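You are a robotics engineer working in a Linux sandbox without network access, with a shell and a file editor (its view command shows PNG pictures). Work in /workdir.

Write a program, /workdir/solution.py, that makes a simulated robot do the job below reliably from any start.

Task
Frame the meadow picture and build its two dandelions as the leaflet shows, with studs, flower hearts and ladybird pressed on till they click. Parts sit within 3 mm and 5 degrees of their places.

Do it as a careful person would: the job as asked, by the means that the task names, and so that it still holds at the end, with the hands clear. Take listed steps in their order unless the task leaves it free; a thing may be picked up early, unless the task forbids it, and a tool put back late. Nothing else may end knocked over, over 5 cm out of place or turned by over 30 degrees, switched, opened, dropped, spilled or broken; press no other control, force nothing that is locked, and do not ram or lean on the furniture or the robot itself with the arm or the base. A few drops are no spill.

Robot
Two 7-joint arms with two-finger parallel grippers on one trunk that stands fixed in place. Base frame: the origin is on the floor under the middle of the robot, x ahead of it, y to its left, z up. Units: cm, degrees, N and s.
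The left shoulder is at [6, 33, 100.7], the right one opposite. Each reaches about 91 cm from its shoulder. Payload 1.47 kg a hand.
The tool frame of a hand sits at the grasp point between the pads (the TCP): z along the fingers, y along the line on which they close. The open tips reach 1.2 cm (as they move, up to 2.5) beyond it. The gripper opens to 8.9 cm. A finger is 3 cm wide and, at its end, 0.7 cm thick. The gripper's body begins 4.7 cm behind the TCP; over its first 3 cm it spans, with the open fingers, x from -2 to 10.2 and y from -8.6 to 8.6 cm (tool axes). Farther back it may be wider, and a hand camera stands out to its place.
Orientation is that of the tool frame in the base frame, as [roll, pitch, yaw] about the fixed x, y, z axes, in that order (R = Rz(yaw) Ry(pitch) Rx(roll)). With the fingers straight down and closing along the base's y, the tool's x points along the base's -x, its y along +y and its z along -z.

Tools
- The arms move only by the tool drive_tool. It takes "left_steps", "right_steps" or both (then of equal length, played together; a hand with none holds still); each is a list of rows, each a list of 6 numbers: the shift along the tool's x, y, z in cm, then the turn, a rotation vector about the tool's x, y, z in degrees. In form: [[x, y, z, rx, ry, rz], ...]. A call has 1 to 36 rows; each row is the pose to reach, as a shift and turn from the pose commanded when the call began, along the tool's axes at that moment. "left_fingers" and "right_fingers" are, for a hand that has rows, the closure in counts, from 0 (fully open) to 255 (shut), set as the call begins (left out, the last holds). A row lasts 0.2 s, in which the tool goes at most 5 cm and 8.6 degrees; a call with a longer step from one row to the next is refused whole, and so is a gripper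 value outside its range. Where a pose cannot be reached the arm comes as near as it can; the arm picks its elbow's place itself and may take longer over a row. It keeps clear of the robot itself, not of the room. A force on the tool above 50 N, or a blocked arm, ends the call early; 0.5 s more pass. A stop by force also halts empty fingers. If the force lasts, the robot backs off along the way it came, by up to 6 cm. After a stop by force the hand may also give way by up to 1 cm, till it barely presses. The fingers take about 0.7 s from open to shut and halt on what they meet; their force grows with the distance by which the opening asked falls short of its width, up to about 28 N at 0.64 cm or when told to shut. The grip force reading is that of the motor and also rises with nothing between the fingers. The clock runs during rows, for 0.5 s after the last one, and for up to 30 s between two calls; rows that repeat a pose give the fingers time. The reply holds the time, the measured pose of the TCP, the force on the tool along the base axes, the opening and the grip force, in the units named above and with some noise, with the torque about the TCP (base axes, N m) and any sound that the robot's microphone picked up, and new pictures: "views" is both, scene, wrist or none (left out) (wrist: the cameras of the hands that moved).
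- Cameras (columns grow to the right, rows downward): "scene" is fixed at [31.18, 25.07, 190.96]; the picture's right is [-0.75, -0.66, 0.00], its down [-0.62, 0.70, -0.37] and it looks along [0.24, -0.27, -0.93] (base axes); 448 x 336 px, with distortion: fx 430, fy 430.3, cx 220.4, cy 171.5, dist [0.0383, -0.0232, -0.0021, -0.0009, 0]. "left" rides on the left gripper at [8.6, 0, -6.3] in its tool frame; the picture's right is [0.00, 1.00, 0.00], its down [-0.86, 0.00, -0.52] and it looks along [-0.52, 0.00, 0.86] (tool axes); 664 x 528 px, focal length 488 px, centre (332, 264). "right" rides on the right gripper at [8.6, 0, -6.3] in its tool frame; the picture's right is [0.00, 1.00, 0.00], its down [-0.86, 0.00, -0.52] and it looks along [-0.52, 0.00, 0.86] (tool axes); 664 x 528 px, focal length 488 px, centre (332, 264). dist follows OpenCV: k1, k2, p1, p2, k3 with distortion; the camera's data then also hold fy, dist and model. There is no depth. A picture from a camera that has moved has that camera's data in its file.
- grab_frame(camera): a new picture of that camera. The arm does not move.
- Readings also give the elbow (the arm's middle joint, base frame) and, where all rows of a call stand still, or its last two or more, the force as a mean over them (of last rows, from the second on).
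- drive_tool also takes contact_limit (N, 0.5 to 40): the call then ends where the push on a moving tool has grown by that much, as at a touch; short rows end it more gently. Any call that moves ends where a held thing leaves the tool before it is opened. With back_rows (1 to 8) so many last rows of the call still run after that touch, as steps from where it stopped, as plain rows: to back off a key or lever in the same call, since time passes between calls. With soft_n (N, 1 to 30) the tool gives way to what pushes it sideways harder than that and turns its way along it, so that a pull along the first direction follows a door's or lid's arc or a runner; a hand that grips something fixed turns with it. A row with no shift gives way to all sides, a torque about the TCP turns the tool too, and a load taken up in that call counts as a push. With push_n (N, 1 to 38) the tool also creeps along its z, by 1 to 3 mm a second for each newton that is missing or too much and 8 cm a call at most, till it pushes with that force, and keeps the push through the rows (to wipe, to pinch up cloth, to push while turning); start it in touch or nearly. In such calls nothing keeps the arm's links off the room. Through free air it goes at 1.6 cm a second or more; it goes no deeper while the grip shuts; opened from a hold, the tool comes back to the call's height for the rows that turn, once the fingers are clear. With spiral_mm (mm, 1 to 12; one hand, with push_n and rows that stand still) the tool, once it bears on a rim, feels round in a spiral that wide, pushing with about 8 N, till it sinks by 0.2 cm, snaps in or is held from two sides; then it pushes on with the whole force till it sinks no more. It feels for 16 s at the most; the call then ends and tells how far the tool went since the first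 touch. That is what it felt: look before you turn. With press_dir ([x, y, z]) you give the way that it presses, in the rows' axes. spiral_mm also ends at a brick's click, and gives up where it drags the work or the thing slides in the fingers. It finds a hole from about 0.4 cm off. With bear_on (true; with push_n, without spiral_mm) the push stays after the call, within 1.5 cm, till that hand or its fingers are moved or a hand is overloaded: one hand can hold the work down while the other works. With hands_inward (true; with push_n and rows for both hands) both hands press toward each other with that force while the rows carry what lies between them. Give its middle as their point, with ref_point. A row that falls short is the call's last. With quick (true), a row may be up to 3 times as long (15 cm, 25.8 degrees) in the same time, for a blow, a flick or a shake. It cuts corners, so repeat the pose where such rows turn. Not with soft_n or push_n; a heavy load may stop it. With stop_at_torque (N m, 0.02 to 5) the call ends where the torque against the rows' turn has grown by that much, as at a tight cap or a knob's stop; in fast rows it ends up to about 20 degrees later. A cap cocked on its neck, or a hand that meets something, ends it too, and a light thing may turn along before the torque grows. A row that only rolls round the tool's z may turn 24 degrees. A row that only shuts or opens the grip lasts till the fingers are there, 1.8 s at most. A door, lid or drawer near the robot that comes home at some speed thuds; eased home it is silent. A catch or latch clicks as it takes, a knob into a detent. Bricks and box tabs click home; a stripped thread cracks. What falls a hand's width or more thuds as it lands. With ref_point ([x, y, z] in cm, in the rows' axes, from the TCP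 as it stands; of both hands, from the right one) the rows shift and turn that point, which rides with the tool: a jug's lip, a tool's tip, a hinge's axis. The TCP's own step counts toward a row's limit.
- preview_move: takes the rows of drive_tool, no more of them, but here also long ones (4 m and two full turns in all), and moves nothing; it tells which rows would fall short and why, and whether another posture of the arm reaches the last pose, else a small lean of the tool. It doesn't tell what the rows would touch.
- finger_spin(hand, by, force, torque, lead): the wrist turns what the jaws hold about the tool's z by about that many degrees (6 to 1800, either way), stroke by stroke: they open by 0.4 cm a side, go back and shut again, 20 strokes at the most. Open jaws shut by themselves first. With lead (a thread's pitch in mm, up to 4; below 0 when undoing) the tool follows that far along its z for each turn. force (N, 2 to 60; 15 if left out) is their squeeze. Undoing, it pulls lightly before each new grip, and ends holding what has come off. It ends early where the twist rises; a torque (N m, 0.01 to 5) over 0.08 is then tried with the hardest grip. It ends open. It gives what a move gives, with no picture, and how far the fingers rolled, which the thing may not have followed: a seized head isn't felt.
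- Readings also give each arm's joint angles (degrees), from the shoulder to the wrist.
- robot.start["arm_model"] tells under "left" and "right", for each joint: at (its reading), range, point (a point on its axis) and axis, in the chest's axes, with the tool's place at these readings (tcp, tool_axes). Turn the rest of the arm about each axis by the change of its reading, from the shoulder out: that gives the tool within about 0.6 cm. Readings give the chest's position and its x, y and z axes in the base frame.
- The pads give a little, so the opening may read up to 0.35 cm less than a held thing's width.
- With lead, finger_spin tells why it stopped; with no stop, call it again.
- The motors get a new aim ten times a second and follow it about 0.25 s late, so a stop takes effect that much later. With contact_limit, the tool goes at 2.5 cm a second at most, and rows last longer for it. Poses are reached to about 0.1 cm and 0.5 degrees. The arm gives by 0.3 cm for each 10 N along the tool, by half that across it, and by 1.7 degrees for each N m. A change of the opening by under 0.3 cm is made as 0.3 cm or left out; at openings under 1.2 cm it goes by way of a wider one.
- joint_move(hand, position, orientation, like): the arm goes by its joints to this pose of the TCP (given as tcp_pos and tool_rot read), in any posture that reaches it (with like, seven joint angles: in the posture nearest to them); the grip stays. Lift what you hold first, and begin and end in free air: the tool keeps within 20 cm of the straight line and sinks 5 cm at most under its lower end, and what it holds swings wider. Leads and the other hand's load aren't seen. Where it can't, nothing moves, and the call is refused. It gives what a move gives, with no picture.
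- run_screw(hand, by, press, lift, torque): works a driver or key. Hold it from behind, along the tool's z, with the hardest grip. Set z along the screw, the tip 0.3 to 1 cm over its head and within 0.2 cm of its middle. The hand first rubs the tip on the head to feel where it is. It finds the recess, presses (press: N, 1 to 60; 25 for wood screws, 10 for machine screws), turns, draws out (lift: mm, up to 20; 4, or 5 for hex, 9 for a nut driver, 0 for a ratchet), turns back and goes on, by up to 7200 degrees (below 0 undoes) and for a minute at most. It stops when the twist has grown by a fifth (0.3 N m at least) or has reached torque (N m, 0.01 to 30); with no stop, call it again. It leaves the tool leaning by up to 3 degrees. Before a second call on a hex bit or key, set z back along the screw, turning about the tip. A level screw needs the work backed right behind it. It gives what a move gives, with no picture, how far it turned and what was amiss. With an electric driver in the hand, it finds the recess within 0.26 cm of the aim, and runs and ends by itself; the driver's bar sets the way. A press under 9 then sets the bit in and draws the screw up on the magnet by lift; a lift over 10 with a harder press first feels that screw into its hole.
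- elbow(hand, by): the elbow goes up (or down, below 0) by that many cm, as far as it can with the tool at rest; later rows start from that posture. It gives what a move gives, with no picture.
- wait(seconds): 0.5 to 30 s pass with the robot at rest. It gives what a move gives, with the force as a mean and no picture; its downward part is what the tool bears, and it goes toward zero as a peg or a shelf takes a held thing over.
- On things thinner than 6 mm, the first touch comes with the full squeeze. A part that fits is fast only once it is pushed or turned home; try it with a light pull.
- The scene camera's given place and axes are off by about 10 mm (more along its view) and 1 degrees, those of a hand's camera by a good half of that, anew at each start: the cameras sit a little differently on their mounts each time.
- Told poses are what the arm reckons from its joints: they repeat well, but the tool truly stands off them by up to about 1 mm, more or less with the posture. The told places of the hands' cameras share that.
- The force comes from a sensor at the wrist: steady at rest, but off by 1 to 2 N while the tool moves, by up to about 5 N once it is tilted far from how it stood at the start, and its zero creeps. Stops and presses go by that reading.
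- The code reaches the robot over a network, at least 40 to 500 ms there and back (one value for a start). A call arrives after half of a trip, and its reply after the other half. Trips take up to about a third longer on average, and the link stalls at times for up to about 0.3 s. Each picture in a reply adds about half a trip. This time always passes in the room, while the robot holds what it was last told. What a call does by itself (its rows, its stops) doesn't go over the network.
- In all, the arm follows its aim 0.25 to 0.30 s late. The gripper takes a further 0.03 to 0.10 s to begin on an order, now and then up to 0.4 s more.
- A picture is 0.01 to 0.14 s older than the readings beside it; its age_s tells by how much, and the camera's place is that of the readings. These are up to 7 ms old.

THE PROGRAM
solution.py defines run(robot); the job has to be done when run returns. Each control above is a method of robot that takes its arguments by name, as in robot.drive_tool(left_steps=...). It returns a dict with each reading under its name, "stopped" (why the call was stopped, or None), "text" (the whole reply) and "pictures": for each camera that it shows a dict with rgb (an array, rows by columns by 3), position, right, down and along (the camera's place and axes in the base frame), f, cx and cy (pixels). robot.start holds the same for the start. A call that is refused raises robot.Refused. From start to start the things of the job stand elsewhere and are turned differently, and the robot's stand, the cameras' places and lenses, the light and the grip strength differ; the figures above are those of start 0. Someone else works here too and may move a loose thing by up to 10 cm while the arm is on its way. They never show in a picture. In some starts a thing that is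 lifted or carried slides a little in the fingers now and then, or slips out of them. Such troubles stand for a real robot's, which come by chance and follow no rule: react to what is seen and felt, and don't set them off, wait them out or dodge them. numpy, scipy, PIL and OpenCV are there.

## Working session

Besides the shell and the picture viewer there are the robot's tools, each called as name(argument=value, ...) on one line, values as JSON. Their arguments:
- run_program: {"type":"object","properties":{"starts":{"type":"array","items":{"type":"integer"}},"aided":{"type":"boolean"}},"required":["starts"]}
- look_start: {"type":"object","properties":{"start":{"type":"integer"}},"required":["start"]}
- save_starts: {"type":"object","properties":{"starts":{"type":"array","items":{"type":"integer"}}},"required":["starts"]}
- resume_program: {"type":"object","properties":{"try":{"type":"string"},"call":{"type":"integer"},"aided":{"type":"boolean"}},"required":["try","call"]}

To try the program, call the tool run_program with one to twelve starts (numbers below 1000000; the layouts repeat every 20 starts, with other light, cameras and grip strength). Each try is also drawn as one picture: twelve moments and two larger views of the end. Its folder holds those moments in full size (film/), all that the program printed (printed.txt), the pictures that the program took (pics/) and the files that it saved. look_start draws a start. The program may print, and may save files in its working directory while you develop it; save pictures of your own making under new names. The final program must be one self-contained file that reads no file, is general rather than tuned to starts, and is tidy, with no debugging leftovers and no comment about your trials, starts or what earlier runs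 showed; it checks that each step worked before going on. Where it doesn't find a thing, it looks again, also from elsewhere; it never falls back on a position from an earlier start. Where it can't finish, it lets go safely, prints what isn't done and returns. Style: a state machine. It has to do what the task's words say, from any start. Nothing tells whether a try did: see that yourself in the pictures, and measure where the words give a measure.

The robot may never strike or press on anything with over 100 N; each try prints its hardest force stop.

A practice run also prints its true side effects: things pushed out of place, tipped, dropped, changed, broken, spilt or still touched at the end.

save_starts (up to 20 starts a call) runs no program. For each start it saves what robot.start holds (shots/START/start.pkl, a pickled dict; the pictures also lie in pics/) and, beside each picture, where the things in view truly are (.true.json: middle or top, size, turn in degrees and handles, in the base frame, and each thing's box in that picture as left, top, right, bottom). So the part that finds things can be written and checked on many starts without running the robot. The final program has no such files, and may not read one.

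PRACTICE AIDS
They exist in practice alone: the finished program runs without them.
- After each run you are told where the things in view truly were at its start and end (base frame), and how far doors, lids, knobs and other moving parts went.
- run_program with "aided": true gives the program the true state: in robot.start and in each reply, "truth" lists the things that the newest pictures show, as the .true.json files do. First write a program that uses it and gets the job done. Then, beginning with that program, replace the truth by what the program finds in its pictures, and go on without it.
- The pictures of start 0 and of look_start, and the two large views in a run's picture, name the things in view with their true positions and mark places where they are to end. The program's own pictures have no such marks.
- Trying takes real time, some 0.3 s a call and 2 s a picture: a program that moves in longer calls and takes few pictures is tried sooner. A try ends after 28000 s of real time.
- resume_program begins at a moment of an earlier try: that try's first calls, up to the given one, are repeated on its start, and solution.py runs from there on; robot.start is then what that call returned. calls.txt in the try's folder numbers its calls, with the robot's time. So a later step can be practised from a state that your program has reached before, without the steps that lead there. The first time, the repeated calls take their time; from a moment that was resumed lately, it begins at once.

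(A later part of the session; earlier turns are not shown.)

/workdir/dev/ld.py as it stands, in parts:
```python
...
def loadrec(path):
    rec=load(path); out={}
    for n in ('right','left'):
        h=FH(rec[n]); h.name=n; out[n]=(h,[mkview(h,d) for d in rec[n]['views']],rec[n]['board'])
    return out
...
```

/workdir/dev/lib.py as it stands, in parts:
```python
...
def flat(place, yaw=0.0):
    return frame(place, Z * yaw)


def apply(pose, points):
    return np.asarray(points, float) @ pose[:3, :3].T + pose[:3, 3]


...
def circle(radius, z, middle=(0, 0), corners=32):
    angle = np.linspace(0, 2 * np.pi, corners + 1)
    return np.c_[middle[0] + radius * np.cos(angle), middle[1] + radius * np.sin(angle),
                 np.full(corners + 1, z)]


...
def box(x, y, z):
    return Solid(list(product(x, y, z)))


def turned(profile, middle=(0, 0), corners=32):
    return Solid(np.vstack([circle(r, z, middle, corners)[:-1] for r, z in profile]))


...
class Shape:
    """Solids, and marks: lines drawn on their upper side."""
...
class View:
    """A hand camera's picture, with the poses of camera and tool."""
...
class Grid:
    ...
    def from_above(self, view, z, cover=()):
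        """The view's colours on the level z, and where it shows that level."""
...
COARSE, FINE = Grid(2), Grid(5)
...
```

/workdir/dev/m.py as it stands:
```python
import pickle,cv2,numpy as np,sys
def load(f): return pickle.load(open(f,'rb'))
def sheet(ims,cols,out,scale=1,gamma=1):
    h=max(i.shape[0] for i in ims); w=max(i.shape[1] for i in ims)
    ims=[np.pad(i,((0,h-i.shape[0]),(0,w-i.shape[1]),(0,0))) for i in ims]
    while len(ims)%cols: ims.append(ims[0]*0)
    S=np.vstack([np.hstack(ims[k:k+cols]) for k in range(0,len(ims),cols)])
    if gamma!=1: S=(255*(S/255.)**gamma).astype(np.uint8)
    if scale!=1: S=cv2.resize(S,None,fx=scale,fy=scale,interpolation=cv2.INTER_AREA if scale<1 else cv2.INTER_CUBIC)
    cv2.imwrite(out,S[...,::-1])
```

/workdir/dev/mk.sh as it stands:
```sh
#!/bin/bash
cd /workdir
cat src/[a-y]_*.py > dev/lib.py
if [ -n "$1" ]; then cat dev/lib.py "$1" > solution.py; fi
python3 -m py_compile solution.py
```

View /workdir/v/s1.png

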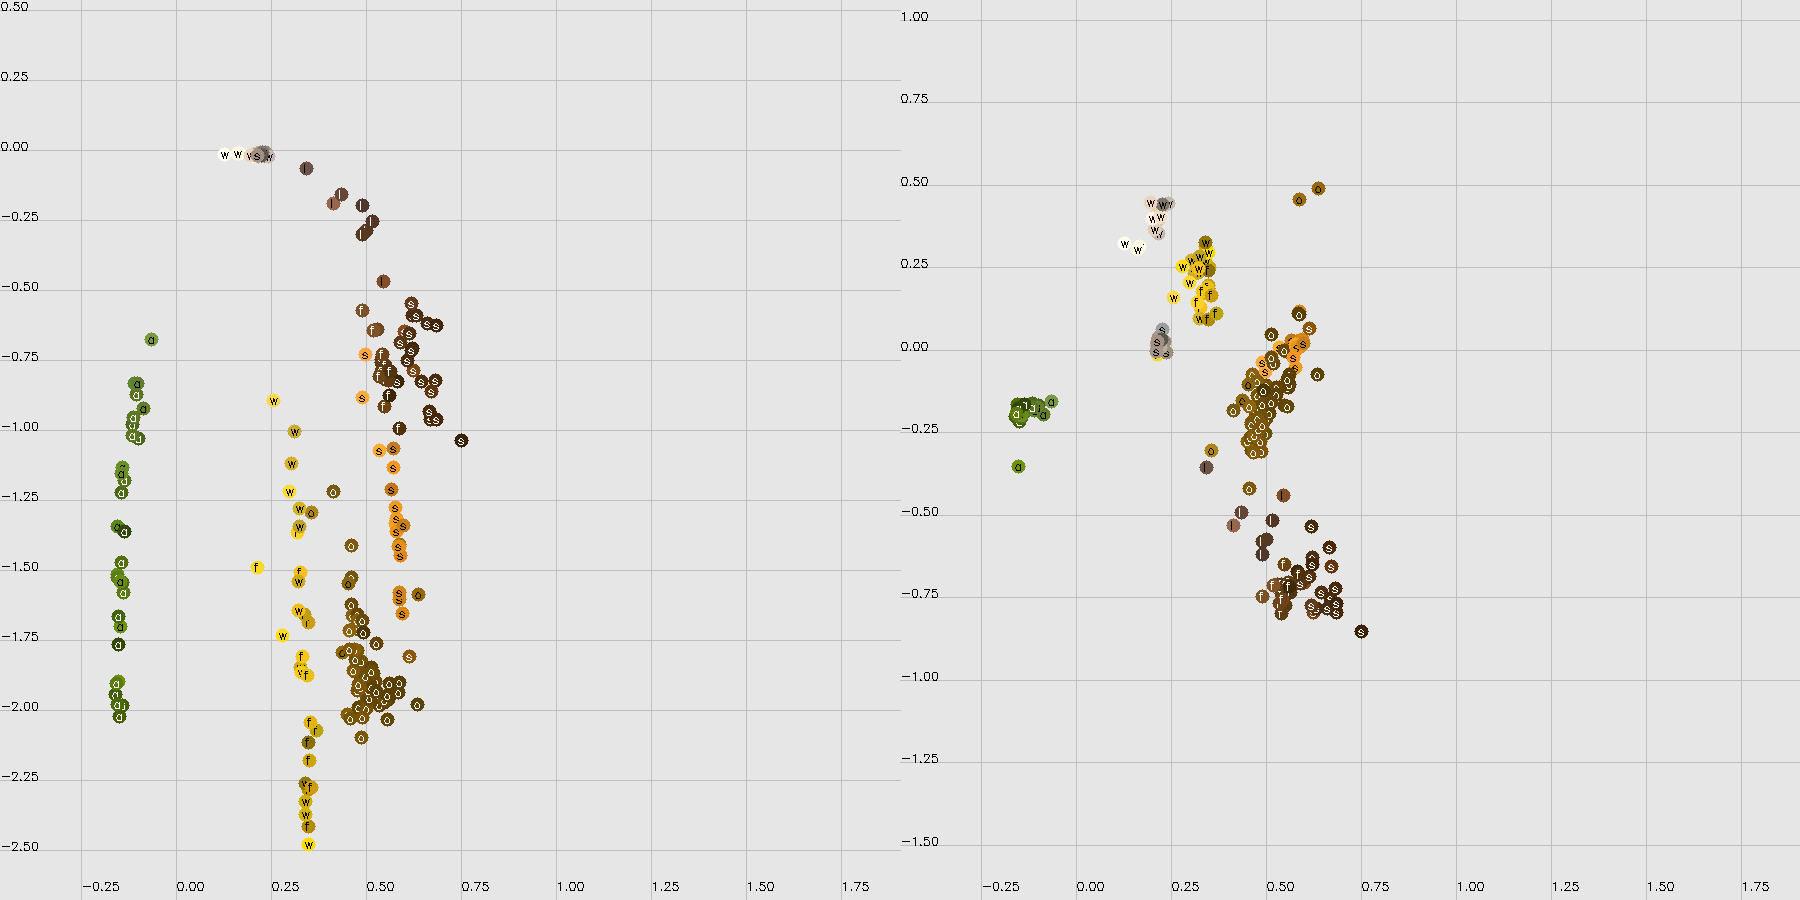

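```bash
cd /workdir; cat > src/b_kit.py <<'E'


# ---------------------------------------------------------------- the kit

SLAB_TOP, PANEL_TOP, LAYER, PEG_STUB, HOLE = 1.2, 1.7, 0.9, 0.85, 0.368
FRAME_TOP = SLAB_TOP + 2 * LAYER
CORNERS = [(-8.7, -11.7), (8.7, -11.7), (-8.7, 11.7), (8.7, 11.7)]
LEFT_FLOWER, RIGHT_FLOWER, LADYBIRD_PEG = (2.2, 5.2), (3.0, -3.0), (-3.6, -7.0)


def peg(middle, foot, seat):
    top = seat + PEG_STUB
    return turned([(0.29, foot), (0.29, top - 0.13), (0.2, top)], middle, 16)


PEGS = Shape([peg(LADYBIRD_PEG, PANEL_TOP, PANEL_TOP)]
             + [peg(m, SLAB_TOP, FRAME_TOP) for m in CORNERS]
             + [peg(m, PANEL_TOP, PANEL_TOP + 3 * LAYER) for m in (LEFT_FLOWER, RIGHT_FLOWER)])
BOARD = Shape([box((-9.97, 9.97), (-12.97, 12.97), (0, SLAB_TOP)),
               box((-7.18, 7.18), (-10.18, 10.18), (SLAB_TOP, PANEL_TOP))] + PEGS.solids)


@dataclass(eq=False)
class Kind:
    """A kind of part. Its origin is the middle of its underside, its x along its length."""
    name: str
    shape: Shape
    tint: tuple          # its colour against the table's, as View.tints gives it
    width: float
    height: float
    length: float
    period: float        # the turn after which it is alike again; 0 if it is round
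    clicks: bool = False

    @property
    def is_rail(self):
        return self.length > self.width


def rail(name, length, tongue):
    hole, top = length / 2 - 1.3, 2 * LAYER
    body = hole - 1.32
    solids = [box((-body, body), (-1.29, 1.29), (0, top))]
    solids += [box((s * body, s * length / 2), (-1.29, 1.29), tongue) for s in (1, -1)]
    marks = [circle(HOLE, tongue[1], (s * hole, 0)) for s in (1, -1)]
    return Kind(name, Shape(solids, marks), (0.58, 0.58, -0.62), 2.6, top, length, 180)


def ring(name, width, tint):
    body = turned([(width / 2, 0), (width / 2, 0.55), (0.8, LAYER)])
    return Kind(name, Shape([body], [circle(HOLE, LAYER)], False), tint, width, LAYER, width, 0)


def cap(name, width, wall, height, tint, period=0):
    arc = np.radians(np.arange(0, 90, 14.5))
    dome = zip(width / 2 * np.cos(arc), wall + (height - wall) * np.sin(arc))
    body = turned([(width / 2 - 0.08, 0), (width / 2, 0.08), *dome])
    return Kind(name, Shape([body]), tint, width, height, width, period, clicks=True)


LONG_RAIL = rail("long rail", 26, (0, LAYER))
SHORT_RAIL = rail("short rail", 20, (LAYER, 2 * LAYER))
CALYX = ring("calyx", 5.5, (-0.13, 0.27, -0.19))
YELLOW_RING = ring("yellow wide ring", 4.7, (0.32, 0.2, 0.22))
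WHITE_RING = ring("white wide ring", 4.7, (0.21, 0.98, 0.37))
ORANGE_RING = ring("orange small ring", 3.3, (0.57, 0.27, 0.0))
GREY_RING = ring("grey small ring", 3.3, (0.22, 0.98, 0.0))
STUD = cap("stud", 1.9, 0.92, 1.4, (0.49, 0.17, -0.2))
YELLOW_HEART = cap("yellow heart", 2.0, 1.03, 1.47, (0.33, 0.16, 0.15))
BROWN_HEART = cap("brown heart", 2.0, 1.03, 1.47, (0.55, 0.47, -0.72))
LADYBIRD = cap("ladybird", 2.2, 1.0, 1.57, (1.25, 0.65, -1.0), 360)


@dataclass(eq=False)
class Step:
    """A part's seat on the board, as the leaflet shows it."""
    kind: Kind
    seat: np.ndarray
    where: str


def flower_steps(layer, left, right):
    z = PANEL_TOP + layer * LAYER
    return [Step(left, flat((*LEFT_FLOWER, z)), "left flower"),
            Step(right, flat((*RIGHT_FLOWER, z)), "right flower")]


LEAFLET = ([Step(LONG_RAIL, flat((-8.7, 0, SLAB_TOP), 90), "near side"),
            Step(LONG_RAIL, flat((8.7, 0, SLAB_TOP), 90), "far side"),
            Step(SHORT_RAIL, flat((0, -11.7, SLAB_TOP)), "right side"),
            Step(SHORT_RAIL, flat((0, 11.7, SLAB_TOP)), "left side")]
           + [Step(STUD, flat((*corner, FRAME_TOP)), where + " corner") for corner, where
              in zip(CORNERS, ("near right", "far right", "near left", "far left"))]
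           + flower_steps(0, CALYX, CALYX)
           + flower_steps(1, YELLOW_RING, WHITE_RING)
           + flower_steps(2, ORANGE_RING, GREY_RING)
           + flower_steps(3, YELLOW_HEART, BROWN_HEART)
           + [Step(LADYBIRD, flat((*LADYBIRD_PEG, PANEL_TOP), -90), "meadow")])
KINDS = list(dict.fromkeys(step.kind for step in LEAFLET))
E
cat > dev/t8.py <<'E'
from ld import *
def tints(v,table):
    L=np.log(cv2.GaussianBlur(v.rgb.astype(np.float32),None,1.0)+8)
    def rel(base):
        d=L-base; return np.dstack([d[...,0]-d[...,1],np.exp(d[...,2]-d[...,1]),d[...,1]])
    t=rel(table); m=(np.abs(t[...,0])<.09)&(np.abs(t[...,1]-1)<.12)&(t[...,2]>-1)
    return rel(np.median(L[m],0)),m
ims=[]
for st in (0,2,12):
  R=loadrec(f'runs/011_start{st}/rec.pkl')
  for n in R:
    h,V,b=R[n]
    c,seen=COARSE.from_above(V[0],74)
    loc=apply(inv(b),np.dstack([COARSE.xy,np.zeros(COARSE.shape)])); d=np.maximum(np.abs(loc[...,0])-10,np.abs(loc[...,1])-13)
    table=np.median(np.log(c[seen&(d>1)&(d<4)]+8),0); print(np.exp(table)-8)
    for v in V[5:]:
        t,m=tints(v,table); dark=np.clip(-t[...,2],0,1)
        bare=(t[...,0]>-.12)&(t[...,0]<.1+.1*dark)&(t[...,1]>.85-.4*dark)&(t[...,1]<1.25)&(t[...,2]>-1.3)
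        im=(255*(v.rgb/255.)**.7).astype(np.uint8); im[bare]=im[bare]*[.5,.5,1]+[0,0,0]
        ims.append(im)
sheet(ims,6,'v/s1.png',.48)
E
dev/mk.sh; python3 dev/t8.py
```

```text
[80.13287 91.38483 80.79899]
[ 89.84331 100.69338  88.39963]
[133.46005 147.28006 136.28532]
[123.642975 135.51132  120.9525  ]
[ 77.85661  104.5928   101.722466]
[ 89.40285  119.18055  116.529366]
```

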